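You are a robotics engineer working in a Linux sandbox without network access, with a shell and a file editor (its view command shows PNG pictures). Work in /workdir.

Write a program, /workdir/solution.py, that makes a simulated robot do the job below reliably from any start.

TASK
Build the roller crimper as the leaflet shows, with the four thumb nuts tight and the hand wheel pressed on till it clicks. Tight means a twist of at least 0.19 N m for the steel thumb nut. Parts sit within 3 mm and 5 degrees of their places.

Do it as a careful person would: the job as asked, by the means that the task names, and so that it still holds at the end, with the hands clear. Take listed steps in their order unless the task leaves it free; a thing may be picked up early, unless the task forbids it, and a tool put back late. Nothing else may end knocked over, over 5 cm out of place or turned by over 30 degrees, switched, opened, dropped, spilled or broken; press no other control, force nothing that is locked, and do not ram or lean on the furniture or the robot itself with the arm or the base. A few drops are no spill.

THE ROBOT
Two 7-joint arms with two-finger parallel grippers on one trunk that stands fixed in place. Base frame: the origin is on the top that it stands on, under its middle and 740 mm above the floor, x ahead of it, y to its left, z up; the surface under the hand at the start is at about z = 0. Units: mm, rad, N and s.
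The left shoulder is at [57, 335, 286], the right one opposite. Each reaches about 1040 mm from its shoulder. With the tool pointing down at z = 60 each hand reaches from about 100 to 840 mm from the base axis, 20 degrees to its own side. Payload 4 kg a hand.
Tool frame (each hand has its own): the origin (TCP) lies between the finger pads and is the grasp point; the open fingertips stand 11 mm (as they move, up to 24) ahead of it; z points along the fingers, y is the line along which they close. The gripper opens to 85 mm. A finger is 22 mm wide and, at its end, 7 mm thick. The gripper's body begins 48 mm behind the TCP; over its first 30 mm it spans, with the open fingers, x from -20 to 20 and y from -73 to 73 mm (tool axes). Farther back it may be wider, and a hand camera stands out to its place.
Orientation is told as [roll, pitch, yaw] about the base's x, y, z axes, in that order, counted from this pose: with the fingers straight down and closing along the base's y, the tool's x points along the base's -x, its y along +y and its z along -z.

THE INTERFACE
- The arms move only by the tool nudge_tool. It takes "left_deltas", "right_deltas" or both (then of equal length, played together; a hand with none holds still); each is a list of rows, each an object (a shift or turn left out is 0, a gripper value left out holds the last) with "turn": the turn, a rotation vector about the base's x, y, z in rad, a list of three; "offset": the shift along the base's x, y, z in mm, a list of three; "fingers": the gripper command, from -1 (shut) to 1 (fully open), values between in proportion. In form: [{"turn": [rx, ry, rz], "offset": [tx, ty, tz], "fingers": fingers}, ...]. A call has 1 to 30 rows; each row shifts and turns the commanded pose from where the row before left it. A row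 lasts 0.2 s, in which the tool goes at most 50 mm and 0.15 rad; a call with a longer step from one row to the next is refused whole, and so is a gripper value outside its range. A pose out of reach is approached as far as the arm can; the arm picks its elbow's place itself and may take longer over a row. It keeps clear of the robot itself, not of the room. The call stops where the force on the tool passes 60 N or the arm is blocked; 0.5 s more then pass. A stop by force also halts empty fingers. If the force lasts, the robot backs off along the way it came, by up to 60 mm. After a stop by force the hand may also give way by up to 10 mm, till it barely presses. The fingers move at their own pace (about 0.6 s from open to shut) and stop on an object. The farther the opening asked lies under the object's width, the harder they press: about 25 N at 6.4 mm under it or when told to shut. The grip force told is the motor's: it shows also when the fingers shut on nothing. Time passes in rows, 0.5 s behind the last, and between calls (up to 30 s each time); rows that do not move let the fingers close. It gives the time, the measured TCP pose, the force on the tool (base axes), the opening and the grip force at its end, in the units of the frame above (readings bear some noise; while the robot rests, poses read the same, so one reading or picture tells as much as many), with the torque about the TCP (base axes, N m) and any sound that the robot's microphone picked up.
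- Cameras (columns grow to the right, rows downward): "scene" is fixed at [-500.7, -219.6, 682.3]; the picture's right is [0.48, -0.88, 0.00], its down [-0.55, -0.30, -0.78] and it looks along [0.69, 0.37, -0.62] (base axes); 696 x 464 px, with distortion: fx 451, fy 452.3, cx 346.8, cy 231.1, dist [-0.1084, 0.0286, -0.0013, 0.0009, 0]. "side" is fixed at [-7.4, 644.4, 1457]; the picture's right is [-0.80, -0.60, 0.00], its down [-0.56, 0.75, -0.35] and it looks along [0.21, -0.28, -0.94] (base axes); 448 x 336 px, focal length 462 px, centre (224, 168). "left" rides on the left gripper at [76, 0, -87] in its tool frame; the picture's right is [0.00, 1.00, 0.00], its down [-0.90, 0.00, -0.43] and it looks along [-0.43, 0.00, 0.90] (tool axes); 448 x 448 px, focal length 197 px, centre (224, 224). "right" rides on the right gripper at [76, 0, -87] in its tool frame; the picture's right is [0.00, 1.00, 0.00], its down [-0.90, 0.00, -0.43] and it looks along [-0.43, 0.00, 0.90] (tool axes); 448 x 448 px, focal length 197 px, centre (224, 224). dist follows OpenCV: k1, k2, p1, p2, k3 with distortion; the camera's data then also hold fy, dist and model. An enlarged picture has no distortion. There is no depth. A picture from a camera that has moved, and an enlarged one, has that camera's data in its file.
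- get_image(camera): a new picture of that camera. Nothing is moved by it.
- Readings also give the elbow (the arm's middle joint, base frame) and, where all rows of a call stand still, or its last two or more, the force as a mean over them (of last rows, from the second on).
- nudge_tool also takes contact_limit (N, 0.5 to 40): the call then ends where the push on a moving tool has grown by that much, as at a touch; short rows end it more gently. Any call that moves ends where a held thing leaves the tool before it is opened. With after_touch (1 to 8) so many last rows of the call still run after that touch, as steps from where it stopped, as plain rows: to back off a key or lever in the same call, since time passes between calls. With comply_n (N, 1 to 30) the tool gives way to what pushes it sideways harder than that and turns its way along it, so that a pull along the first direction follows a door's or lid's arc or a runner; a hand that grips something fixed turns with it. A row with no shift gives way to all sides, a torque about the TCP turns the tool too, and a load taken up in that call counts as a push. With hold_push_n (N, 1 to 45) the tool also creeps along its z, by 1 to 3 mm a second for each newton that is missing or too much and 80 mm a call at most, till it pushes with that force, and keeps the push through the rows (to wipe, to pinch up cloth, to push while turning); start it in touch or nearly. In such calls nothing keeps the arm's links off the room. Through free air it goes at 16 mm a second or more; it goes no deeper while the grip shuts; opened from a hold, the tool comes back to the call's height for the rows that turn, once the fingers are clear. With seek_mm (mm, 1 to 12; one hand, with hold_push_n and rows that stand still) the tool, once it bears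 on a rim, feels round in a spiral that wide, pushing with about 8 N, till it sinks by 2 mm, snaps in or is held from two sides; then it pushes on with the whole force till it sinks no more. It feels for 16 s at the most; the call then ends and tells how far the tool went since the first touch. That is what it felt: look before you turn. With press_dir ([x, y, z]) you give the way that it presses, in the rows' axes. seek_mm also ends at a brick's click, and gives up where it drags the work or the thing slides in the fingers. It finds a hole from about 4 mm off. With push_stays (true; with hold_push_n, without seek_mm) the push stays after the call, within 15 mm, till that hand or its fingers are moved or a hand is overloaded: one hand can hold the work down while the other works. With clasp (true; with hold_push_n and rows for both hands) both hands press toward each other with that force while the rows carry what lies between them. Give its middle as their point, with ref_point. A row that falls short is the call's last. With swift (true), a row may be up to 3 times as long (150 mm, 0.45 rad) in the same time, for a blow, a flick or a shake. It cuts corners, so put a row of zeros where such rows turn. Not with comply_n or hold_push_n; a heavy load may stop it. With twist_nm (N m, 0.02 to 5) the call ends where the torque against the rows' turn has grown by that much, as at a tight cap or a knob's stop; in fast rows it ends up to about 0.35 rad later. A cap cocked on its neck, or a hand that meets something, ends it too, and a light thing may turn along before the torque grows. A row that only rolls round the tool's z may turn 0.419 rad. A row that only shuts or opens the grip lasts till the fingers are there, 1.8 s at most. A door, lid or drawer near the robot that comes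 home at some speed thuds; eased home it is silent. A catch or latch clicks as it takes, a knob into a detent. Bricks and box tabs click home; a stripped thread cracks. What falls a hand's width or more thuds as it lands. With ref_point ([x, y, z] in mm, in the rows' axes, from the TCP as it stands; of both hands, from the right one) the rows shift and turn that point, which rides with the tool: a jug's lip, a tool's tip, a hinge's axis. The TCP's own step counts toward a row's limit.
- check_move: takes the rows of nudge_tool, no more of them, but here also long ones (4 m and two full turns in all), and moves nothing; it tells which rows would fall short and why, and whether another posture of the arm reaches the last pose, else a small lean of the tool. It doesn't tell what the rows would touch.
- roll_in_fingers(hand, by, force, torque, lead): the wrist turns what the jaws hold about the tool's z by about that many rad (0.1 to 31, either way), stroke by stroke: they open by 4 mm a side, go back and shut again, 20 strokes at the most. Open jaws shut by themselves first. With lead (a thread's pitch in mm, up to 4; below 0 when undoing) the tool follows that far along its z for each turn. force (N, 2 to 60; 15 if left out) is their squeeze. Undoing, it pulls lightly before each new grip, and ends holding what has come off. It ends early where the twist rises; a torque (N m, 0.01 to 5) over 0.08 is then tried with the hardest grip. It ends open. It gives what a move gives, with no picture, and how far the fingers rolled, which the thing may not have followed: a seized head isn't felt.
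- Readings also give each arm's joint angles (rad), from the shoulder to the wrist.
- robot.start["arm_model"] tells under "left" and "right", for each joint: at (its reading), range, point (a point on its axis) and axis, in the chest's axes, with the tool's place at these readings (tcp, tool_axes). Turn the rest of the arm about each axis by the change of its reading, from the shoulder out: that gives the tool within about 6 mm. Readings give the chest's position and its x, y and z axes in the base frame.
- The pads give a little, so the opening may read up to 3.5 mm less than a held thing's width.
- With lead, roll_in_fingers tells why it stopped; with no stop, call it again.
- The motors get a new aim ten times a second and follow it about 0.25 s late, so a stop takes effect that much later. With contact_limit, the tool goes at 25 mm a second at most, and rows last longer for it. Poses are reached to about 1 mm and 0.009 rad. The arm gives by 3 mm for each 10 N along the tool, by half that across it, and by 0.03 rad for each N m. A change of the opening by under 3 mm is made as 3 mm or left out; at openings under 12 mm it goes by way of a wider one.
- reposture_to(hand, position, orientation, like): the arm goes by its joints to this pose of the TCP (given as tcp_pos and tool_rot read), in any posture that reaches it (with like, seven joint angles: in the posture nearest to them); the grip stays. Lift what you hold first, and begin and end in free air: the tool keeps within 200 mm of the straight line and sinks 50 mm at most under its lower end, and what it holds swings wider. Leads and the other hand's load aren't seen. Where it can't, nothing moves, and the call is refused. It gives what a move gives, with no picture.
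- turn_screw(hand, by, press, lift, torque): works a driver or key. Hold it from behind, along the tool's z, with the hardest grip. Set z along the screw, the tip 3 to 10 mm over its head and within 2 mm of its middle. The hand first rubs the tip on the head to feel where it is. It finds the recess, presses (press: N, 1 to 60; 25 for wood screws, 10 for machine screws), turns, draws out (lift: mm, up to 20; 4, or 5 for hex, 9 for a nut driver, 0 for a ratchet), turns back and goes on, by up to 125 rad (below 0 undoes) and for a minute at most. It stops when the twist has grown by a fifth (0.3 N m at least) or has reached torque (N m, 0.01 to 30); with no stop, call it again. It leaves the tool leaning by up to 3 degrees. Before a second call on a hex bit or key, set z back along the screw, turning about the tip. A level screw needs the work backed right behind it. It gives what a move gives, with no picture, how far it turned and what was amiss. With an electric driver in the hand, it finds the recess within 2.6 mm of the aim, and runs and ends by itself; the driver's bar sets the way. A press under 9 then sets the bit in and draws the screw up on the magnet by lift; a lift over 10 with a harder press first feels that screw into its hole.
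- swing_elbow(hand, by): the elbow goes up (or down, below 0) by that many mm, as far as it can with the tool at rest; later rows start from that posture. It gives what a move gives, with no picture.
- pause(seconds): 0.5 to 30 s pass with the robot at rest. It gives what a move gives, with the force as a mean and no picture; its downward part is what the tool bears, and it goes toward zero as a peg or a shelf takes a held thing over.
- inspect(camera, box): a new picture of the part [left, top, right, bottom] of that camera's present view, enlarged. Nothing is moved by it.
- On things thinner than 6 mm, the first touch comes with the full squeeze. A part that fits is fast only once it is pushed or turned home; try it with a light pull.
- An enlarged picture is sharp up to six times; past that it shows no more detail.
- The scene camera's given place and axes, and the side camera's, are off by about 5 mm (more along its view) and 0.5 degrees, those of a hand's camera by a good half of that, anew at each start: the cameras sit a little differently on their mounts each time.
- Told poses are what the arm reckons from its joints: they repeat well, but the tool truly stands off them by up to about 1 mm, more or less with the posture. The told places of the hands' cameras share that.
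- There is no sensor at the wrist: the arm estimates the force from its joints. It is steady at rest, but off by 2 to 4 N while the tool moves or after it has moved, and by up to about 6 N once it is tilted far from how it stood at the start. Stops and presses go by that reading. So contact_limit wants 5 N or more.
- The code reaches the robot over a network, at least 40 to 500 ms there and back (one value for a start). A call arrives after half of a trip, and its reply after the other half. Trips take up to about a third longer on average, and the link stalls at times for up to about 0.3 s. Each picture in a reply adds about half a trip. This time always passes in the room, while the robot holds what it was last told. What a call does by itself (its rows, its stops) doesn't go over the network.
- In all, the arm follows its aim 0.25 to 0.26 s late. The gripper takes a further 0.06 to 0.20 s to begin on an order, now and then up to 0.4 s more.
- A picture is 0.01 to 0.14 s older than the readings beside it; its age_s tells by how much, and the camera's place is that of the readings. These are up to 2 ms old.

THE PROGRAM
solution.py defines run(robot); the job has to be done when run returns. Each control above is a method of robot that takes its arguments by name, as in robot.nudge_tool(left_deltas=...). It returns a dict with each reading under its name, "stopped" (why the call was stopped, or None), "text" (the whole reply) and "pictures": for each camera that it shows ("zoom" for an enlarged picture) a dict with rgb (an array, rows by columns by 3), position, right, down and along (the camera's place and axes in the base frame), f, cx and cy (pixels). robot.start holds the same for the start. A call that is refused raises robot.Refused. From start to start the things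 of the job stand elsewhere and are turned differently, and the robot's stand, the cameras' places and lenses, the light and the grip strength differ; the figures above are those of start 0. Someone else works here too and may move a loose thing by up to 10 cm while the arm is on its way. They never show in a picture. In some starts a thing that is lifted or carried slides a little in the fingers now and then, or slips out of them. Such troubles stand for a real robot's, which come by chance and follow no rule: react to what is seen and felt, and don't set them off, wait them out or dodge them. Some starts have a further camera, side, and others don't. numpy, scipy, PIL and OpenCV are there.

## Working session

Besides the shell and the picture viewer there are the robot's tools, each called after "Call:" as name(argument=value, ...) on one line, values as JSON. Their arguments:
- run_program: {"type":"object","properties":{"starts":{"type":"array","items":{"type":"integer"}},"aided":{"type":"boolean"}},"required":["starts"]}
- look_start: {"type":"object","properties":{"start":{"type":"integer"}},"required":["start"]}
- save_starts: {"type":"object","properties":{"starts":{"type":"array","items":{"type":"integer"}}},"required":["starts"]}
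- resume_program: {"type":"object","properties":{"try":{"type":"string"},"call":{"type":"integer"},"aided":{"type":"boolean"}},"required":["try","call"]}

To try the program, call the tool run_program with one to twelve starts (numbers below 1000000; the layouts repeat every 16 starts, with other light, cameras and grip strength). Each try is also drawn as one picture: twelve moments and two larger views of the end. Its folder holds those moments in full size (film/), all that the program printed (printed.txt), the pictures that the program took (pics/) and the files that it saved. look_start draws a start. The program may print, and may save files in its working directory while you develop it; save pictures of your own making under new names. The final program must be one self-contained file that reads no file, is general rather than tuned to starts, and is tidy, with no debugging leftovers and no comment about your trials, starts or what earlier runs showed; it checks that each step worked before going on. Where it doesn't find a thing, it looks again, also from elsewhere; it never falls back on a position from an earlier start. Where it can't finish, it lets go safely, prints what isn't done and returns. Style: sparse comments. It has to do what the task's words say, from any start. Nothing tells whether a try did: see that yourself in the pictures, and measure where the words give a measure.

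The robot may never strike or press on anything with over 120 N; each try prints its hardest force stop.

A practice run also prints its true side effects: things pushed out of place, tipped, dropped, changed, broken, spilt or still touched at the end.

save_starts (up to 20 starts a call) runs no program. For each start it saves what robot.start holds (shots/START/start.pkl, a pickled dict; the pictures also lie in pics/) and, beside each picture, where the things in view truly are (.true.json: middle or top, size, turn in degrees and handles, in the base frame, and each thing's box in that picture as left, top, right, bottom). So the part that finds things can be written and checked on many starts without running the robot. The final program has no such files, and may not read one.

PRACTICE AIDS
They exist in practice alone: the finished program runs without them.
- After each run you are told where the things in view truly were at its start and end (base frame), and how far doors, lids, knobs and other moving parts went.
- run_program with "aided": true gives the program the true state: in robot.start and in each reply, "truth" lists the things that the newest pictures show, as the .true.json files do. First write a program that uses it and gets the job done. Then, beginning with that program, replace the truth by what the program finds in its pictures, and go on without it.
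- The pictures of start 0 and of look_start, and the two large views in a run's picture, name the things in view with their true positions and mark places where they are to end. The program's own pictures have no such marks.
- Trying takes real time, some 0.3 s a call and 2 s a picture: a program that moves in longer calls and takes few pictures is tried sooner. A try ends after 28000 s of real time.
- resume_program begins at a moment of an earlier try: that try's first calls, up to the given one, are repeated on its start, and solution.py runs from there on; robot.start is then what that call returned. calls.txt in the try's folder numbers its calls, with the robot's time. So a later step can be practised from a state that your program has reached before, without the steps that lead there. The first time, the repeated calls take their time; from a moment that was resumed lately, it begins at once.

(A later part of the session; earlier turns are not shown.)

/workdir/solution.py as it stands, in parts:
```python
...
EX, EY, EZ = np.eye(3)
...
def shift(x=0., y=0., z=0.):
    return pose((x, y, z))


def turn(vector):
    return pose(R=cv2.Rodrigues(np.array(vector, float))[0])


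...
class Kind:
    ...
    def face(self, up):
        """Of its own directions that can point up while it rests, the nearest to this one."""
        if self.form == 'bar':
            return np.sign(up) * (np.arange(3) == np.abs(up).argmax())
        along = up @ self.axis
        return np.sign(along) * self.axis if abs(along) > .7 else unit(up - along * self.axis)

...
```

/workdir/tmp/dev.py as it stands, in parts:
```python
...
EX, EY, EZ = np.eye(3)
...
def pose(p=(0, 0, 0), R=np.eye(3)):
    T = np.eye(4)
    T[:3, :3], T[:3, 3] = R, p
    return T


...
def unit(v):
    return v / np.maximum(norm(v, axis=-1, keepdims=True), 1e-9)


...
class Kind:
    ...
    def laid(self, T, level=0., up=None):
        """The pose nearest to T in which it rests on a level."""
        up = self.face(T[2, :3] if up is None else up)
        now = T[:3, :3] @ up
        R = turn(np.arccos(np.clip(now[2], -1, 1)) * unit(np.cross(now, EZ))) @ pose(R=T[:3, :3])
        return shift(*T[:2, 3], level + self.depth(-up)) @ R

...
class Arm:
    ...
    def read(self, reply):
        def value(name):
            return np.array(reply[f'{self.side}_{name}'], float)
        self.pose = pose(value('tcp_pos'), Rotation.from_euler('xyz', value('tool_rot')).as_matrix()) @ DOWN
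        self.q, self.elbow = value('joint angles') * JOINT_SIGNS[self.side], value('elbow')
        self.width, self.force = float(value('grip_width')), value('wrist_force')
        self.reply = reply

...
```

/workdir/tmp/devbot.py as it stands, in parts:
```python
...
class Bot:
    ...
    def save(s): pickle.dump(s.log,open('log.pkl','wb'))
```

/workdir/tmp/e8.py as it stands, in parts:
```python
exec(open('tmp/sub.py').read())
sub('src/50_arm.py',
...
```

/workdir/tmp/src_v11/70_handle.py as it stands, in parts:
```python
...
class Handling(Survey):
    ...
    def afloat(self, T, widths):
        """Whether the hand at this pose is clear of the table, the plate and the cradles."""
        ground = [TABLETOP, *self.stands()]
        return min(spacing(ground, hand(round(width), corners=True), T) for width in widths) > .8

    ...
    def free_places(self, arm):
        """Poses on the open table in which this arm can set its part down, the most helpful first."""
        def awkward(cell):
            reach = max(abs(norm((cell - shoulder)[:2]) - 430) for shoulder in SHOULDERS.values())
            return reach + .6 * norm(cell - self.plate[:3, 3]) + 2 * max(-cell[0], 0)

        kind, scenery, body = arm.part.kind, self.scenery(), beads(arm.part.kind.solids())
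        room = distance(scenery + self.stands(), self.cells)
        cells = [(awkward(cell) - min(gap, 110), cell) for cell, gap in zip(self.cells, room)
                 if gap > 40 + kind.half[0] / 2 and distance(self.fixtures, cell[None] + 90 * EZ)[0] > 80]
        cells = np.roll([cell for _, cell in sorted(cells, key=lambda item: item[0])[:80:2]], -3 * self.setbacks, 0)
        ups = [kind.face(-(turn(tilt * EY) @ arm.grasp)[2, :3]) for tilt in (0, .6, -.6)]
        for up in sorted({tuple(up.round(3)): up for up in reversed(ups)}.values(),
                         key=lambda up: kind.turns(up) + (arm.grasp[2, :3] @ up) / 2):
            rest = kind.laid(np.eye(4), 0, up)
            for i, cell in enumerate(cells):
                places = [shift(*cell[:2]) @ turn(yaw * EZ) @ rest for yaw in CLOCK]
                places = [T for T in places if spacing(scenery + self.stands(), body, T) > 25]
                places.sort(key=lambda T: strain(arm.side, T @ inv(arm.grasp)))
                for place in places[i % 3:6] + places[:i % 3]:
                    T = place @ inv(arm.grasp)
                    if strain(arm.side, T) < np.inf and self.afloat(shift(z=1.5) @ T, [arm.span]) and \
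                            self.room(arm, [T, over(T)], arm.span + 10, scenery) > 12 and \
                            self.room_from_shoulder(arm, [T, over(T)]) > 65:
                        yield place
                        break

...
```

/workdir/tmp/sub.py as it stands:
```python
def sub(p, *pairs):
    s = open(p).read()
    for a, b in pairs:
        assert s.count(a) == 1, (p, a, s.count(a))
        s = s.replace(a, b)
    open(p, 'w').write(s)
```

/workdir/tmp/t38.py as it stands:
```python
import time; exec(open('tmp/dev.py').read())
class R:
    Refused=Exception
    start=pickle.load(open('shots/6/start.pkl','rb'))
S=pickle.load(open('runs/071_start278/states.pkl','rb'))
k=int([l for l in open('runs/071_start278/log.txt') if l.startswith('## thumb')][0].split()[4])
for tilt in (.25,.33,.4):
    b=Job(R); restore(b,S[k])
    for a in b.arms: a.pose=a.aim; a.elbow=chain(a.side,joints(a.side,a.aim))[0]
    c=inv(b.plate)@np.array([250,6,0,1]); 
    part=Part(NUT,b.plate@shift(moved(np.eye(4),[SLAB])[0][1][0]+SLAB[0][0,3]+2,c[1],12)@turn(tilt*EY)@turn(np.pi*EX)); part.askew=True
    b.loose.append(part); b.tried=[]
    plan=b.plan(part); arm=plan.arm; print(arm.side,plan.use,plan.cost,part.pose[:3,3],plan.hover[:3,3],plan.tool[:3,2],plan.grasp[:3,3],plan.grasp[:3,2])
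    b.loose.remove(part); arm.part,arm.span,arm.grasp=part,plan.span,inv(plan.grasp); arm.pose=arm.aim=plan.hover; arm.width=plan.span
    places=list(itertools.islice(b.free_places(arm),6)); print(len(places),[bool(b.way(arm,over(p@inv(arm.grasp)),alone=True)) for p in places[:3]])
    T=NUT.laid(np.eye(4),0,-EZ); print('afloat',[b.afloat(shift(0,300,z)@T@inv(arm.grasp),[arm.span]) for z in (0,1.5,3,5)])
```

```bash
cd /workdir && cat src/60_bench.py && ls runs/076* -d && cat runs/076_start419/printed.txt | tail -20 && cat runs/076_start422/printed.txt | tail -20
```

```text
# ---------------------------------------------------------------- moving about the bench

def wall(y):
    return box((0, y + 500, 0), (2000, 500, 2000))


class Bench:
    """What is known about the table, and how the arms get about on it."""
    HEADROOM = box((0, 0, -50), (2000, 2000, 105))

    def __init__(self, robot):
        self.robot = robot
        self.arms = [Arm(robot, side) for side in SHOULDERS]
        self.tints = {}
        self.plate, self.edges = None, None
        self.fixtures, self.walls = POST + column('left') + column('right'), []
        self.loose, self.fitted, self.cradles = [], [], {}
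        self.perches = {side: [] for side in SHOULDERS}
        self.setbacks = 0

    def other(self, arm):
        return self.arms[arm is self.arms[0]]

    def built(self):
        pegs = [] if self.plate is None else moved(self.plate, PEGS)
        return pegs + [solid for part in self.fitted for solid in part.solids()]

    def scenery(self, but=None):
        return self.fixtures + self.built() + [s for part in self.loose if part is not but for s in part.solids()]

    def stands(self):
        """The plate itself and the cradles."""
        cradles = {part.kind: part.cradle() for part in self.loose if part.kind.cradled}
        solids = [cradle.solids()[0] for cradle in {**cradles, **self.cradles}.values() if cradle.score > SURE]
        return moved(self.plate, [SLAB]) + [(T, half + (3, 4, 0), 0) for T, half, _ in solids]

    def view(self, camera, picture, of_load=False):
        blind = list(self.fixtures)
        for arm in self.arms:
            own = moved(arm.pose, fingers(arm.width) + ([] if of_load else arm.load()))
            blind += own if arm.side == camera else arm.solids()
        blind = [s for s in blind if distance([s], np.array([picture['position']]))[0] > 0]
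        mounts = {arm.side: arm.mount for arm in self.arms}
        view = View(picture, self.tints.get(camera), mounts.get(camera, np.eye(4)), blind)
        self.tints[camera] = view.table
        return view

    def look(self, arm, solids=(), margin=0., of_load=False):
        """A view of the hand's camera, enlarged to hold these solids."""
        points = np.vstack([hull_points(solid, margin) for solid in solids]) if solids else None
        return self.view(arm.side, arm.picture(points), of_load)

    def room(self, arm, poses, width, obstacles):
        postures = [joints(arm.side, T) for T in poses]
        if not all(map(in_reach, postures)):
            return -np.inf
        return clearance(arm.side, postures, hand(round(width)), obstacles + self.walls)

    def way(self, arm, goal, alone=False):
        """A free route, if possible with a wide berth for the other arm, as the robot itself insists on that."""
        def toll(point):
            """A load is kept low and away from the table's edges, where a slip does least harm."""
            if not arm.part:
                return 0
            inset = np.min((carry(inv(self.plate), point)[:2] - self.edges) * [[1], [-1]])
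            return max(point[2] - 170, 0) / 100 + max(150 - inset, 0) / 100

        other = [] if alone else self.other(arm).solids()
        shape, obstacles = beads(gripper(arm.width) + arm.load()), self.scenery() + self.walls + [self.HEADROOM]
        widest = np.clip(self.room(arm, [arm.aim, goal], arm.width, other) - 25, 0, 35) if other else 0
        for berth in sorted({widest, 0}, reverse=True):
            grown = [(T, half + berth, radius and radius + berth) for T, half, radius in other]
            rows = route(arm.side, arm.aim, goal, shape, obstacles + grown, self.setbacks, toll)
            if rows:
                return rows
        return None

    def room_from_shoulder(self, arm, poses):
        """How far the arm stays from where the other one rises."""
        shoulder = SHOULDERS[self.other(arm).side]
        return self.room(arm, poses, 40, [rod(shoulder, shoulder + 400 * EZ, 55)])

    def unwind(self, arm):
        """Undoes a twist between the shoulder's first and third joints, with the upper arm upright."""
        spots = [T for T in self.perches[arm.side] if joints(arm.side, T)[1] < .1 and abs(joints(arm.side, T)[0]) < 1.7
                 and self.room(arm, [T], 85, self.other(arm).solids()) > 60]
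        for T in sorted(spots, key=lambda T: gap(T, arm.pose)[0])[:6:2]:
            rows = self.way(arm, T)
            if rows and arm.play(rows):
                print('unwind', arm.side, arm.q)  #dbg
                with suppress(self.robot.Refused):
                    return arm.reposture(T)

    def go(self, arm, goal, width=None):
        arm.relax()
        if abs(arm.q[2]) > 1:
            self.unwind(arm)
        start, rows = arm.aim, self.way(arm, goal)
        if not rows:
            raise Trouble(f'the {arm.side} arm finds no free way')
        if not arm.play(rows, width):
            print('held up', arm.q, joints(arm.side, goal), arm.pose[:3, 3], goal[:3, 3]); tell(arm, 'why')  #dbg
            reached = np.argmin([np.dot(gap(T, arm.pose), (1, 300)) for T in rows])
            arm.line(rows[reached - 3] if reached > 2 else start)
            raise Trouble(f'the {arm.side} arm was held up on its way')
        arm.relax()

    def travel(self, arm, goal, width=None, then=()):
        """Goes to a pose by a free way; the other arm makes room for that and for the poses in then."""
        rows = self.way(arm, goal, alone=True) or []
        self.park(self.other(arm), self.reaching(arm, [arm.pose, *rows[::4], goal, *then]))
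        self.go(arm, goal, width)

    def look_from(self, arm, T, solids=(), margin=0.):
        """A view from this pose, or None if the arm does not get there."""
        try:
            self.travel(arm, T, 85)
        except Trouble as trouble:
            print(f'Looking from elsewhere: {trouble}.')
            self.setbacks += 1
            return None
        return self.look(arm, solids, margin)

    @contextmanager
    def visit(self, arm, above, goal, width=None):
        """Brings the hand to a pose above its goal, and back there afterwards whatever has happened."""
        self.travel(arm, above, width, [goal])
        try:
            yield
        finally:
            arm.line(pose(above[:3, 3], arm.aim[:3, :3]), 25)

    def park(self, arm, busy):
        """Takes an idle arm well away from the solids in busy."""
        def room(T):
            return clearance(arm.side, [joints(arm.side, T)], hand(85), busy)

        here = room(arm.pose) if joints(arm.side, arm.pose) is not None else 0
        if here < 110:
            options = [(.05 * gap(T, arm.pose)[0] - min(room(T), 200), T) for T in self.perches[arm.side]]
            for _, T in sorted(options, key=lambda option: option[0])[:6]:
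                if room(T) > here + 10 and self.way(arm, T):
                    return self.go(arm, T)

    def reaching(self, arm, poses):
        """The solids of this arm at these tool poses."""
        return [solid for T in poses if joints(arm.side, T) is not None for solid in
                moved(T, gripper(40)) + links(arm.side, chain(arm.side, joints(arm.side, T))[0], T)]

    def overview(self):
        """More and more views of the table, the later ones from high above whatever may stand on it."""
        views = [self.view(camera, picture) for camera, picture in self.robot.start['pictures'].items()]
        for arm in self.arms:
            arm.line(shift(z=max(390 - arm.pose[2, 3], 0)) @ arm.aim, 45)
            x, y = (arm.pose[:3, 3] - SHOULDERS[arm.side])[:2]
            arm.reposture(perch(arm.side, np.arctan2(y, x), 340, 390))
        yield views
        self.walls = [box((0, 0, 0), (2000, 2000, 290))]
        for azimuth, roll, arm in itertools.product((0, .6, -.6), (1.5, -1.5), self.arms):
            T = perch(arm.side, azimuth, 420, 390, roll)
            view = self.way(arm, T) and self.look_from(arm, T)
            if view:
                views.append(view)
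                yield views

    def get_bearings(self):
        for views in self.overview():
            plate = find_plate(views)
            leaflet = None if plate is None else find_leaflet(views, plate)
            if leaflet is not None:
                break
        else:
            raise Trouble('the base plate and the leaflet are not found')
        self.plate = plate
        self.edges = low, high = find_table(views, plate)
        high[1] = min(high[1], (inv(plate) @ leaflet)[1, 3] + LEAFLET_DEPTH)
        self.fixtures += leaflet_solids(leaflet)
        self.walls = moved(plate, [wall(high[1] - 10), box((low[0] - 600, 0, 0), (500, 2000, 2000)),
                                   box((high[0] + 600, 0, 0), (500, 2000, 2000)),
                                   box((0, low[1] - 650, 0), (2000, 500, 2000))])
        for arm in self.arms:
            perches = [perch(arm.side, a, radius) for a in np.arange(-2.7, 2.8, .3) for radius in (280, 440, 600)]
            self.perches[arm.side] = [T for T in perches if self.room(arm, [T], 85, self.scenery()) > 35]
        return views

    def calibrate(self, arm):
        """Measures the plate's pose and the seat of this hand's camera from three sides."""
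        for height in (205, 220, 235, 250):
            poses = [facing(arm.side, carry(self.plate, (0, -10, height)), roll) for roll in (-1.7, 0, 1.7)]
            views = list(filter(None, (self.look_from(arm, T, moved(self.plate, [SLAB]), 5) for T in poses)))
            if len(views) < 3:
                continue
            plate, mount, share = calibrate(views, self.plate)
            print('calibrate', arm.side, round(share, 2))  #dbg
            if share > .6:
                self.plate, arm.mount = plate, mount
                return
            plate = find_plate(views + [self.look(arm)])
            self.plate = self.plate if plate is None else plate
        raise Trouble('the base plate cannot be measured')
runs/076_start412
runs/076_start413
runs/076_start414
runs/076_start415
runs/076_start416
runs/076_start417
runs/076_start418
runs/076_start419
runs/076_start422
runs/076_start424
runs/076_start425
runs/076_start426
Trying again: the spring bush slipped out of the fingers.
Trying again: the spring bush is out of reach.
Trying again: the spring bush is out of reach.
Trying again: the spring bush is out of reach.
Trying again: the spring bush is out of reach.
Stopped: the spring bush could not be fitted. Not fitted: spring bush, thumb nut, hand wheel, feed table, depth stop.
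Trying again: there is no place to put the thumb nut down.
Trying again: there is no place to put the thumb nut down.
Trying again: there is no place to put the thumb nut down.
Trying again: there is no place to put the thumb nut down.
Trying again: there is no place to put the thumb nut down.
Trying again: there is no place to put the thumb nut down.
Trying again: there is no place to put the thumb nut down.
Trying again: there is no place to put the thumb nut down.
Trying again: there is no place to put the thumb nut down.
Trying again: there is no place to put the thumb nut down.
Trying again: there is no place to put the thumb nut down.
Trying again: there is no place to put the thumb nut down.
Trying again: there is no place to put the thumb nut down.
Trying again: there is no place to put the thumb nut down.
Trying again: there is no place to put the thumb nut down.
Trying again: there is no place to put the thumb nut down.
Trying again: there is no place to put the thumb nut down.
Trying again: there is no place to put the thumb nut down.
Stopped: the thumb nut could not be fitted. Not fitted: thumb nut, hand wheel, feed table, depth stop.
While finishing: there is no place to put the thumb nut down.
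```

```bash
cd /workdir && grep -n "def unit" -A4 src/10_base.py && grep -n "\.laid(" src/*.py && cat src/65_survey.py && ls runs/076_start419 runs/076_start419/film | head -40
```

```text
67:def unit(v):
68-    return v / np.maximum(norm(v, axis=-1, keepdims=True), 1e-9)
69-
70-
71-def ramp(v, low, high):
src/20_parts.py:143:        return Part(kind, kind.laid(self.pose, 0, EZ))
src/40_find.py:255:        flats = [flat for T in poses for flat in (kind.laid(T, level) for level in levels)
src/40_find.py:261:    best = max([best] + [judged(kind.laid(best.pose, level), False) for level in levels], key=merit)
src/70_handle.py:250:            rest = kind.laid(np.eye(4), 0, up)


# ---------------------------------------------------------------- keeping track of the parts

SURE = .6
RIM = 30  # Searches leave out this strip along the table's edges at first, as walls and floor mimic parts.


def strain(side, T):
    """How awkward a tool pose is for the arm; infinite out of reach."""
    q = joints(side, T)
    if not in_reach(q) or q[5] < .2:
        return np.inf
    return .2 * abs(q[6]) + 2 * max(abs(q[6]) - 1.5, 0) + 3 * max(q[3] - 2.25, .7 - q[3], 0) + max(abs(q[4]) - 1, 0)


class Survey(Bench):
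    """Knows where the loose parts lie, and finds those that have gone astray."""
    rim = RIM

    @cached_property
    def cells(self):
        (x0, y0), (x1, y1) = self.edges
        cells = carry(self.plate, grid(np.arange(x0, x1, 25), np.arange(y0, y1, 25), [PLATE_TOP + 5]))
        return cells[self.on_table(cells)]

    def on_table(self, points, beside=()):
        local = carry(inv(self.plate), points)
        low, high = self.edges
        inside = ((local[:, :2] > low + self.rim / 1.5) & (local[:, :2] < high - self.rim)).all(1)
        inside[inside] = distance([*self.fixtures, *beside], points[inside] * [1, 1, 0]) > 3
        return inside

    def vacant(self, kind):
        return [seat for seat in SEATS[kind] if not any(
            part.kind is kind and gap(part.pose, self.plate @ seat)[0] < 5 for part in self.fitted)]

    def standing(self, view, kind):
        """The parts of a kind that the view shows upright on the table; what is seen from afar is only a hint."""
        return [Part(kind, T, score * np.interp(norm(T[:3, 3] - view.eye), (450, 800), (1, SURE)))
                for score, T in sightings(view, kind, lambda points: self.on_table(points, moved(self.plate, [SLAB])))]

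    def note(self, view):
        """Adds what the view shows to the list of loose parts."""
        found, kept = [part for kind in SEATS for part in self.standing(view, kind)], []
        for part in sorted(self.loose + found, key=lambda part: -part.score):
            apart = [gap(part.pose, other.pose)[0] for other in kept if other.kind is part.kind]
            if len(apart) < part.kind.count and not any(map(part.overlaps, kept)) and \
                    (part.score > SURE or min(apart, default=99) > 45):
                kept.append(part)
        self.loose = kept

    def around(self, point, radius):
        return np.exp(-(norm((self.cells - point)[:, :2], axis=1) / radius) ** 2)

    def tour(self, interest, count=16):
        """Views of the table's cells, those of most interest first."""
        scenery, lookouts = self.scenery(), []
        for arm, azimuth, radius, roll in itertools.product(self.arms, np.arange(-2.8, 2.9, .4), (260, 400, 540),
                                                            (-1.2, 0, 1.2)):
            T = perch(arm.side, azimuth, radius, 230, roll)
            if self.room(arm, [T], 85, scenery) > 30:
                local = carry(inv(T @ LENS), self.cells)
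                seen = (np.abs(local[:, :2]).max(1) < 1.02 * local[:, 2]) & (local[:, 2] < 450)
                blind = self.fixtures + self.built()[len(PEGS):] + moved(T, fingers(85))
                seen[seen] = ~hidden(blind, (T @ LENS)[:3, 3], self.cells[seen], 12)
                lookouts.append((arm, T, seen))
        while count and lookouts:
            gains = [interest @ seen / (1500 + gap(T, arm.pose)[0]) for arm, T, seen in lookouts]
            arm, T, seen = lookouts.pop(int(np.argmax(gains)))
            view = self.way(arm, T, alone=True) and self.look_from(arm, T)
            if view:
                yield view
                interest, count = np.where(seen, .15 * interest, interest), count - 1

    def take_stock(self):
        """Looks round until every part has been seen well."""
        hints = sum(4 * self.around(part.pose[:3, 3], 60) for part in self.loose if part.score <= SURE)
        tour = self.tour(self.around(self.plate[:3, 3], 600) + hints)
        while sum(part.score > SURE for part in self.loose) < sum(kind.count for kind in SEATS):
            view = next(tour, None)
            if view is None:
                break
            self.note(view)
            trace(self, 'stock', view, None, None, [p.kind.name[:5] for p in self.loose if p.score <= SURE], len(self.loose))  #dbg

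    def evidence(self, view, kind):
        """One for pixels that have this kind's colour and no known look-alike, minus one for the bare ground."""
        if kind.colour in ('steel', 'white', 'black'):
            alike, known = (PLAIN, DRIVE, NUT, DOUBLE, LOWER, WHEEL), moved(self.plate, PEGS)
        elif kind.colour in ('yellow', 'gold', 'wood'):
            alike = (DRIVE, TABLE, BUSH)
            known = moved(self.plate, MARKS) + ([] if kind is DRIVE else self.stands()[1:])
        else:
            alike, known = (kind, WHEEL), []
        parts = [part for part in self.fitted + self.loose if part.score > SURE]
        known += [solid for part in parts if part.kind in alike for solid in part.solids()]
        paint = view.colours['steel' if kind is DOUBLE else kind.colour] * view.free_of(known)
        bare = np.maximum(view.colours['table'], view.colours['green'])
        bare *= view.free_of([solid for part in parts for solid in part.solids()])
        low, high = self.edges
        beyond = view.free_of(moved(self.plate, [box((*(low + high) / 2, 10), (*(high - low - self.rim) / 2, 10))]))
        return (paint - bare * (1 - paint)) * view.clear * (1 - beyond)

    def patches(self, view, kind):
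        """Lines of sight to the patches of colour that could be a stray part of this kind."""
        scale = view.scale(view.on_level(view.size[None] / 2, 0)[0])
        small, wide = (np.ones((int(mm * scale) + 2 | 1,) * 2, np.uint8) for mm in (1.5, .1 * kind.size[0]))
        mask = (self.evidence(view, kind) > .5).astype(np.uint8)
        mask = cv2.morphologyEx(cv2.morphologyEx(mask, cv2.MORPH_OPEN, small), cv2.MORPH_CLOSE, wide)
        stats, middles = (a[1:] for a in cv2.connectedComponentsWithStats(mask)[2:])
        points, rays = view.on_level(middles, kind.rest), []
        for (_, _, w, h, area), point, ray, on in zip(stats, points, view.rays(middles), self.on_table(points)):
            scale = view.scale(point)
            if on and area > max(.15 * kind.size[0] * min(kind.size) * scale ** 2, 10) and \
                    max(w, h) / scale < 2 * norm(kind.size) + 60:
                rays.append((view.eye, ray))
        return rays

    def vantages(self, kind, point):
        """An arm and up to three poses from which its camera sees what lies round a point from different sides."""
        scenery, choices = self.scenery(), []
        blind = [solid for solid in scenery if distance([solid], point[None])[0] > 3]
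        core = point + grid((-8, 8), (-8, 8), [8])
        rim = hull_points(rod(point, point + EZ, 20 + .6 * kind.size[0]))[::2]
        sights = unit(np.array([(0, -.35, 1), (0, -.8, 1), (.5, -.2, 1), (-.5, -.2, 1), (0, 0, 1)]))
        for arm in self.arms:
            options, chosen, total = [], [], 0
            for azimuth, tilt, sight, more in itertools.product(CLOCK, (0, .35, -.35), sights, (0, 80)):
                back = carry(LENS, (225 + .4 * kind.size[0] + more) * sight)
                T = shift(*point) @ turn(azimuth * EZ) @ DOWN @ turn(tilt * EY) @ shift(*-back)
                cost, eye = strain(arm.side, T) + 3 * abs(tilt) + more / 80, (T @ LENS)[:3, 3]
                if cost < np.inf and T[2, 3] > 100 and self.room(arm, [T], 85, scenery) > 28:
                    local = carry(inv(T @ LENS), rim)
                    lost = hidden(moved(T, fingers(85)), eye, rim) | (np.abs(local[:, :2]).max(1) > 1.1 * local[:, 2])
                    cost += 10 * hidden(blind, eye, core).mean() + 10 * lost.mean()
                    options.append((cost, T, unit(eye - point)))
            for _ in range(12):
                if options and len(chosen) < 3:
                    costs = [cost + sum(.4 * gap(T, S)[1] + 14 * max(.75 - norm(way - other), 0) for S, other in chosen)
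                             for cost, T, way in options]
                    _, T, way = options.pop(int(np.argmin(costs)))
                    if self.way(arm, T, alone=True):
                        chosen, total = chosen + [(T, way)], total + min(costs) - 30
            choices.append((total + norm(arm.pose[:3, 3] - point) / 300, arm, [T for T, _ in chosen]))
        _, arm, poses = min(choices, key=lambda choice: choice[0])
        return arm, sorted(poses, key=lambda T: abs(joints(arm.side, T)[6] - arm.q[6]))

    def examine(self, kind, ray, height, source):
        """Looks from several sides at what lies on a line of sight; gives the part that fits it best, or None."""
        points, views = at_height(ray, np.arange(3., 140, 2)), []
        belief = -.004 * np.abs(points[:, 2] - height)
        arm, poses = self.vantages(kind, at_height(ray, height))
        for view in filter(None, (self.look_from(arm, T) for T in poses)):
            belief += view.sample(cv2.GaussianBlur(self.evidence(view, kind), (0, 0), 3), view.project(points))
            point = points[belief.argmax()]
            trace(self, 'wide', view, None, None, point, belief.max())  #dbg
            if views and belief.max() < -.3:
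                return None
            if kind.size[0] < 100:
                view = self.look(arm, [rod(point - 15 * EZ, point + 15 * EZ, 22 + .8 * kind.size[0])])
            views.append(view)
        if len(views) < 2:
            return None
        snapshot(self, kind, views, point, source)  #dbg
        return self.sort_out(kind, views, point, source)

    def identify(self, kind, views, point, source, former=None):
        evidence = [self.evidence(view, kind) for view in views]
        for view in views:
            view.hide(self.built())
        ground = [TABLETOP, *moved(self.plate, [SLAB])] + [solid for part in self.fitted for solid in part.solids()]
        part = locate(views, evidence, kind, point, ground, source, former)
        if kind in (WHEEL, DRIVE) and sum(pointing(view, kind, part.pose) for view in views) < 0:
            part.pose = part.pose @ turn(np.pi * EZ)
        for view in views:  #dbg
            trace(self, 'examine', view, kind, part.pose, kind.name, part.score, part.info, part.pose[:3, 3], part.pose[2, :3], 'askew' * part.askew)  #dbg
        return part

    def review(self, things, views, point):
        """Finds anew those of these things that lie near a point, where a falling part may have pushed them."""
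        near = [thing for thing in things if thing.kind.size[0] > 100 and norm(thing.pose[:3, 3] - point) < 200]
        for thing in near:
            thing.score = .5
        for thing in near:
            found = self.identify(thing.kind, views, thing.pose[:3, 3], point, thing)
            if found.score > .5:
                thing.pose, thing.askew, thing.score = found.pose, found.askew, .9

    def sort_out(self, kind, views, point, source):
        """The stray part that the views show; after a long one's fall its neighbours are looked over as well."""
        if kind.size[0] > 100:
            self.review([part for part in self.loose if part.kind is not kind], views, point)
        part = self.identify(kind, views, point, source)
        if kind.size[0] > 100 and part.score > .4:
            for view in views:
                view.hide(part.solids())
            self.review(self.cradles.values(), views, point)
        return part

    def suspects(self, kind, place):
        """Lines of sight along which a stray part may lie, each with its likely height."""
        def overviews():
            yield self.look(min(self.arms, key=lambda arm: norm(arm.pose[:3, 3] - place)))
            yield from itertools.islice(tour, 3)
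            yield self.view('scene', self.robot.get_image(camera='scene')['pictures']['scene'])
            yield from tour

        def remoteness(ray):
            return norm((at_height(ray, kind.rest) - place)[:2])

        for seat in self.vacant(kind):
            point = carry(self.plate, seat[:3, 3])
            if norm((point - place)[:2]) < 20 and place[2] > point[2] - 5:
                yield (point, EZ), point[2]
        tour, far = self.tour(.02 + self.around(place, 150)), []
        for i, view in enumerate(overviews()):
            for part in self.standing(view, kind):
                print('sighted', part.score, part.pose[:3, 3])  #dbg
                if part.score > SURE and not any(map(part.overlaps, self.loose)):
                    yield (part.pose[:3, 3], EZ), kind.rest
            far += self.patches(view, kind)
            trace(self, 'overview', view, None, None, [at_height(ray, kind.rest)[:2].round().tolist() for ray in far])  #dbg
            near = sorted((ray for ray in far if remoteness(ray) < 150 * (i + 1)), key=remoteness)
            far = [ray for ray in far if remoteness(ray) >= 150 * (i + 1)]
            yield from ((ray, kind.rest) for ray in near)

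    def hunt(self, kind, place):
        """Finds a stray part however it lies, looking first round the place where it was last."""
        found, tried, enough = [], [], {'roller': .5, 'wheel': .42}.get(kind.form, SURE)
        for ray, height in self.suspects(kind, place):
            point = at_height(ray, height)
            if sum(norm(point - other) < 20 + .2 * kind.size[0] for other in tried) < 2:
                tried.append(point)
                part = self.examine(kind, ray, height, place)
                if part and part.score > .4 and (part.score < SURE or norm((part.pose[:3, 3] - point)[:2]) > 70):
                    part = self.examine(kind, (part.pose[:3, 3], EZ), part.pose[2, 3], place) or part
                found += filter(None, [part])
                if len(tried) > 9 + 4 * self.setbacks or any(part.score > enough for part in found):
                    break
        best = max(found, key=lambda part: part.score, default=None)
        if not best or best.score < .35:
            raise Lost(f'the {kind.name} is not found')
        best.score = 1. if best.score > enough else .5
        # A part that has come to rest at the far wall shows where that wall really is.
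        back = max(carry(inv(self.plate), hull_points(solid))[:, 1].max() for solid in best.solids())
        if back > self.edges[1, 1] - RIM:
            self.walls[:1] = moved(self.plate, [wall(max(back + 1, self.edges[1, 1] - RIM / 2))])
        self.loose = [part for part in self.loose
                      if not (part.overlaps(best) and (part.kind is kind or part.score < SURE))] + [best]
runs/076_start419:
calls.txt
film
film.png
pics
printed.txt
solution.py

runs/076_start419/film:
00_0s.png
01_38s.png
02_63s.png
03_96s.png
04_134s.png
05_171s.png
06_230s.png
07_292s.png
08_365s.png
09_471s.png
10_592s.png
11_699s.png
```

```bash
cd /workdir && python3 - <<'E'
exec(open('tmp/sub.py').read())
sub('src/20_parts.py',("unit(np.cross(now, EZ))) @ pose(R=T[:3, :3])","unit(np.cross(now, EZ) + 1e-6 * EX)) @ pose(R=T[:3, :3])"))
E
cat build.sh final.sh; ./build.sh tmp/dbg.py && cp solution.py tmp/dev.py && cp tmp/final_v2.py solution.py && python3 tmp/t38.py; ls runs/076_start419/pics | tail -30; tail -5 runs/076_start419/calls.txt
```

```text
#!/bin/bash
# usage: build.sh [dev files appended]
cd /workdir; cat src/*.py "$@" > solution.py; python3 -c "compile(open('solution.py').read(),'s','exec')" && wc -l solution.py
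#!/bin/bash
# the program without its development lines
cd /workdir; cat src/*.py | grep -v '#dbg' > solution.py; python3 -c "compile(open('solution.py').read(),'s','exec')" && wc -l solution.py
2351 solution.py
left lift 11.133284732294733 [264.89  20.81  12.  ] [237.79  -6.15 117.27] [ 0.28  0.27 -0.92] [ -2.31   0.   -23.43] [-0.15  0.    0.99]
6 [True, True, True]
afloat [np.True_, np.True_, np.True_, np.True_]
left lift 11.133284732294701 [264.89  20.81  12.  ] [237.79  -6.15 117.27] [ 0.28  0.27 -0.92] [ -4.18   0.   -23.17] [-0.07  0.    1.  ]
6 [True, True, True]
afloat [np.True_, np.True_, np.True_, np.True_]
left lift 11.133284732294722 [264.89  20.81  12.  ] [237.79  -6.15 117.27] [ 0.28  0.27 -0.92] [ -5.79   0.   -22.82] [0. 0. 1.]
6 [True, True, True]
afloat [np.True_, np.True_, np.True_, np.True_]
343_zoom.json
343_zoom.png
347_right.json
347_right.png
349_right.json
349_right.png
350_zoom.json
350_zoom.png
352_right.json
352_right.png
353_zoom.json
353_zoom.png
355_right.json
355_right.png
356_zoom.json
356_zoom.png
357_right.json
357_right.png
359_right.json
359_right.png
360_zoom.json
360_zoom.png
362_right.json
362_right.png
363_zoom.json
363_zoom.png
365_right.json
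365_right.png
366_zoom.json
366_zoom.png
320 688.2 s inspect
321 691.7 s nudge_tool
322 691.8 s get_image
323 692.0 s inspect
324 699.1 s nudge_tool
```

```bash
cd /workdir && python3 - <<'E'
from PIL import Image
n=['360_zoom','363_zoom','366_zoom']
ims=[Image.open(f'runs/076_start419/pics/{k}.png').resize((448,448)) for k in n]
W=Image.new('RGB',(448*3,448))
for i,im in enumerate(ims): W.paste(im,(448*i,0))
W.save('tmp/a.png')
E
cat src/10_base.py | sed -n 95,263p
```

```text
def box(centre, half, radius=0.):
    return pose(centre), np.array(half, float), radius


def rod(a, b, radius):
    a, b = np.array(a, float), np.array(b, float)
    z = unit(b - a)
    x = unit(np.cross(EY if abs(z[1]) < .9 else EX, z))
    T = pose((a + b) / 2, np.column_stack([x, np.cross(z, x), z]))
    return T, np.array([radius, radius, norm(b - a) / 2]), radius


def moved(T, solids):
    return [(T @ S, half, radius) for S, half, radius in solids]


def depths(local, half, radius):
    """Signed distances to a solid of points in its own frame."""
    x, y, z = np.moveaxis(np.abs(local) - half, -1, 0)
    x, y = x + radius, y + radius
    side = np.sqrt(np.maximum(x, 0) ** 2 + np.maximum(y, 0) ** 2) + np.minimum(np.maximum(x, y), 0) - radius
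    return np.sqrt(np.maximum(side, 0) ** 2 + np.maximum(z, 0) ** 2) + np.minimum(np.maximum(side, z), 0)


def distance(solids, points):
    """Signed distance from each point to the nearest solid."""
    return np.min([depths((points - T[:3, 3]) @ T[:3, :3], half, radius) for T, half, radius in solids], 0)


def hidden(solids, eye, points, grow=0.):
    """Which points have a solid between them and the eye."""
    out = np.zeros(len(points), bool)
    for T, half, radius in solids:
        o, d = (eye - T[:3, 3]) @ T[:3, :3], (points - eye) @ T[:3, :3] + 1e-9
        a, b = (-half - grow - o) / d, (half + grow - o) / d
        near, far = np.minimum(a, b), np.maximum(a, b)
        near, far = np.maximum(near.max(1), 0), np.minimum(far.min(1), 1)
        hit = near < far
        if radius:
            k = np.clip(-(d[:, :2] @ o[:2]) / (d[:, :2] ** 2).sum(1), near, far)
            hit &= norm(o[:2] + k[:, None] * d[:, :2], axis=1) < radius + grow
        out |= hit
    return out


def at_height(ray, z):
    """Where a line of sight (origin, direction) is at this height."""
    origin, way = ray
    return origin + np.multiply.outer((z - origin[2]) / way[2], way)


def hull_points(solid, grow=0.):
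    T, half, radius = solid
    if not radius:
        return carry(T, grid(*[(-h, h) for h in half + grow]))
    angles, r, h = np.arange(16) * np.pi / 8, radius + grow, half[2] + grow
    return carry(T, [(r * np.cos(a), r * np.sin(a), z) for a in angles for z in (-h, h)])


def beads(solids):
    """Spheres (x, y, z, r) that fill the solids."""
    out = []
    for T, half, radius in solids:
        r = radius if radius and half[2] > radius / 3 else min(half.min(), 14)
        spans = np.maximum(half - r, 0)
        points = grid(*[np.linspace(-s, s, int(np.ceil(2 * s / max(r, 6) - .15)) + 1) if s > 1 else [0]
                        for s in spans])
        out.append(np.c_[carry(T, points), np.full(len(points), r)])
    return np.vstack(out)


def spacing(solids, spheres, T=np.eye(4)):
    """The least gap between the solids and the spheres, these carried by T."""
    frames, halves, radii = (np.array(column) for column in zip(*solids))
    points, sizes = carry(T, spheres[:, :3]), spheres[:, 3]
    middle = points.mean(0)
    bounds = depths(np.einsum('ni,nij->nj', middle - frames[:, :3, 3], frames[:, :3, :3]), halves, radii)
    bounds -= (norm(points - middle, axis=1) + sizes).max()
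    low, high = (points - sizes[:, None]).min(0), (points + sizes[:, None]).max(0)
    outside = np.abs(frames[:, :3, 3] - (low + high) / 2) - (high - low) / 2 - \
        np.einsum('nij,nj->ni', np.abs(frames[:, :3, :3]), halves)
    bounds, least = np.maximum(bounds, outside.max(1)), np.inf
    for i in np.argsort(bounds):
        if bounds[i] >= least:
            break
        least = min(least, (depths((points - frames[i, :3, 3]) @ frames[i, :3, :3], halves[i], radii[i]) - sizes).min())
    return least


# ---------------------------------------------------------------- the robot's build

DOWN = pose(R=np.diag([-1., 1, -1]))
UPPER_ARM, FOREARM, WRIST = 420.8, 314.3, 309.5
SHOULDERS = {'left': np.array([60, 330, 285.8]), 'right': np.array([60, -330, 285.8])}
JOINT_SIGNS = {'left': np.array([-1, 1, 1, 1, 1, 1, 1]), 'right': np.array([1, 1, -1, 1, -1, 1, -1])}
JOINT_LIMITS = np.array([2.95, 2.1, 3, 2.47, 2, 1.98, 2.8])
LENS = pose((76.4, 0, -86.8), np.column_stack([EY, unit(np.array([-.9028, 0, -.43])),
                                               unit(np.array([-.43, 0, .9028]))]))
FOCAL, PIXELS = 196.6, 448
POST = [rod((0, 0, 0), (0, 0, 92), 49), box((-18, 0, 101), (96, 31, 14)), rod((-82, 0, 88), (-82, 0, 128), 33),
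        rod((0, 0, 110), (-170, 0, 730), 19), rod((-168, 0, 720), (-168, 0, 890), 23),
        box((-130, 0, 850), (70, 110, 65))]


def column(side):
    x, y, z = SHOULDERS[side]
    return [rod((x, y, 0), (x, y, z + 45), 47), box((x - 40, y, 45), (18, 30, 45))]


def fingertip(width):
    """How far the fingertips stand ahead of the TCP."""
    return np.interp(width, [0, 17, 30, 42, 53, 64, 75, 85], [24, 24.3, 23.6, 22.4, 20.6, 18.1, 14.8, 11])


def fingers(width):
    tip, w = fingertip(width), width / 2
    solids = [box((0, 0, -76), (20, 42, 28))]
    for s in (-1, 1):
        solids += [box((0, s * (w + 3.5), tip - 19), (11, 3.5, 19)), box((0, s * (w + 8), tip - 25), (9, 5.5, 19)),
                   box((0, s * (w + 16), tip - 52), (14, 16, 11)),
                   box((0, s * (46 + .13 * width), -68), (14, 19, 24))]
        root, end = np.array([0, 13.2 * s, -77.5]), np.array([0, s * (w + 7.7), tip - 44.5])
        solids.append((pose((root + end) / 2, np.column_stack([EX, np.cross(unit(end - root), EX), unit(end - root)])),
                       np.array([19.5, 6, norm(end - root) / 2 + 6]), 0))
    return solids


def gripper(width):
    return fingers(width) + [
        rod((0, 0, -102), (0, 0, -178), 38), box((-42, 0, -101), (13, 13, 19)), box((80, 0, -99), (19, 14, 19)),
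        box((52, 0, -114), (16, 9, 9)), rod((0, 0, -140), (0, 0, -355), 46), box((52, 0, -172), (28, 46, 24))]


@lru_cache(None)
def hand(width, corners=False):
    """The gripper as spheres, and as points at the corners of its fingers."""
    points = np.vstack([hull_points(solid) for solid in fingers(width)[1:]])
    return np.r_[beads(gripper(width)), np.c_[points, np.zeros(len(points))][:None if corners else 0]]


def joints(side, T):
    """Joint angles for a tool pose with the elbow up, or None out of reach."""
    w = T[:3, 3] - WRIST * T[:3, 2] - SHOULDERS[side]
    bend = (w @ w - UPPER_ARM ** 2 - FOREARM ** 2) / (2 * UPPER_ARM * FOREARM)
    if abs(bend) > .95:
        return None
    q1, q4 = np.arctan2(w[1], w[0]), np.arccos(bend)
    q2 = np.arctan2(norm(w[:2]), w[2]) - np.arctan2(FOREARM * np.sin(q4), UPPER_ARM + FOREARM * bend)
    M = inv(turn(q1 * EZ) @ turn((q2 + q4) * EY)) @ T
    s = 1 if M[0, 2] >= 0 else -1
    return np.array([q1, q2, 0, q4, np.arctan2(s * M[1, 2], s * M[0, 2]), s * np.arccos(np.clip(M[2, 2], -1, 1)),
                     np.arctan2(-s * M[2, 1], s * M[2, 0])])


def in_reach(q):
    return q is not None and (np.abs(q) <= JOINT_LIMITS).all()


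def chain(side, q):
    """Elbow and tool pose at these joint angles."""
    A = pose(SHOULDERS[side]) @ turn(q[0] * EZ) @ turn(q[1] * EY) @ turn(q[2] * EZ) @ shift(z=UPPER_ARM)
    B = A @ turn(q[3] * EY) @ shift(z=FOREARM) @ turn(q[4] * EZ) @ turn(q[5] * EY)
    return A[:3, 3], B @ turn((q[6] + np.pi) * EZ) @ shift(z=WRIST)


def links(side, elbow, T):
    wrist = T[:3, 3] - WRIST * T[:3, 2]
    return [rod(SHOULDERS[side], elbow + 45 * unit(elbow - SHOULDERS[side]), 55), rod(elbow, wrist, 50)]
```

View /workdir/tmp/a.png

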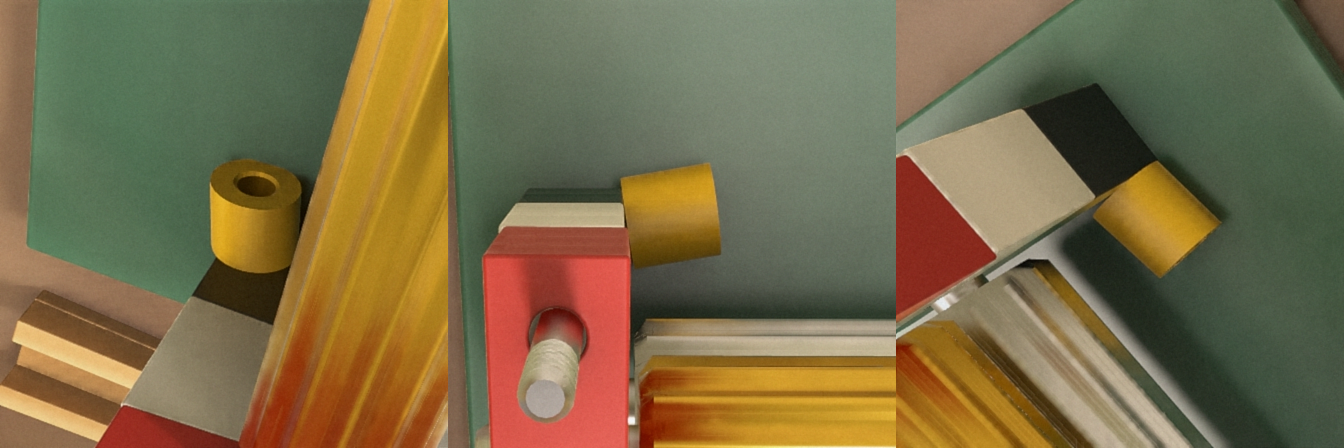

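```bash
cd /workdir && python3 - <<'E'
exec(open('tmp/sub.py').read())
sub('src/70_handle.py',
("        ups = [kind.face(-(turn(tilt * EY) @ arm.grasp)[2, :3]) for tilt in (0, .6, -.6)]\n",
 "        ups = [kind.face(-(turn(tilt * EY) @ arm.grasp)[2, :3]) for tilt in (0, .6, -.6)]\n        drop = 1.5 + 3 * np.clip(self.setbacks - 1, 0, 3)\n"),
("self.afloat(shift(z=1.5) @ T, [arm.span])","self.afloat(shift(z=drop) @ T, [arm.span])"))
E
./final.sh && python3 tmp/undef.py && awk 'length>120' solution.py; cp solution.py tmp/final_v3.py; cp -r src tmp/src_v12
```

```text
2267 solution.py
undefined {}
unused {'run': 2257, '_': 499}
```

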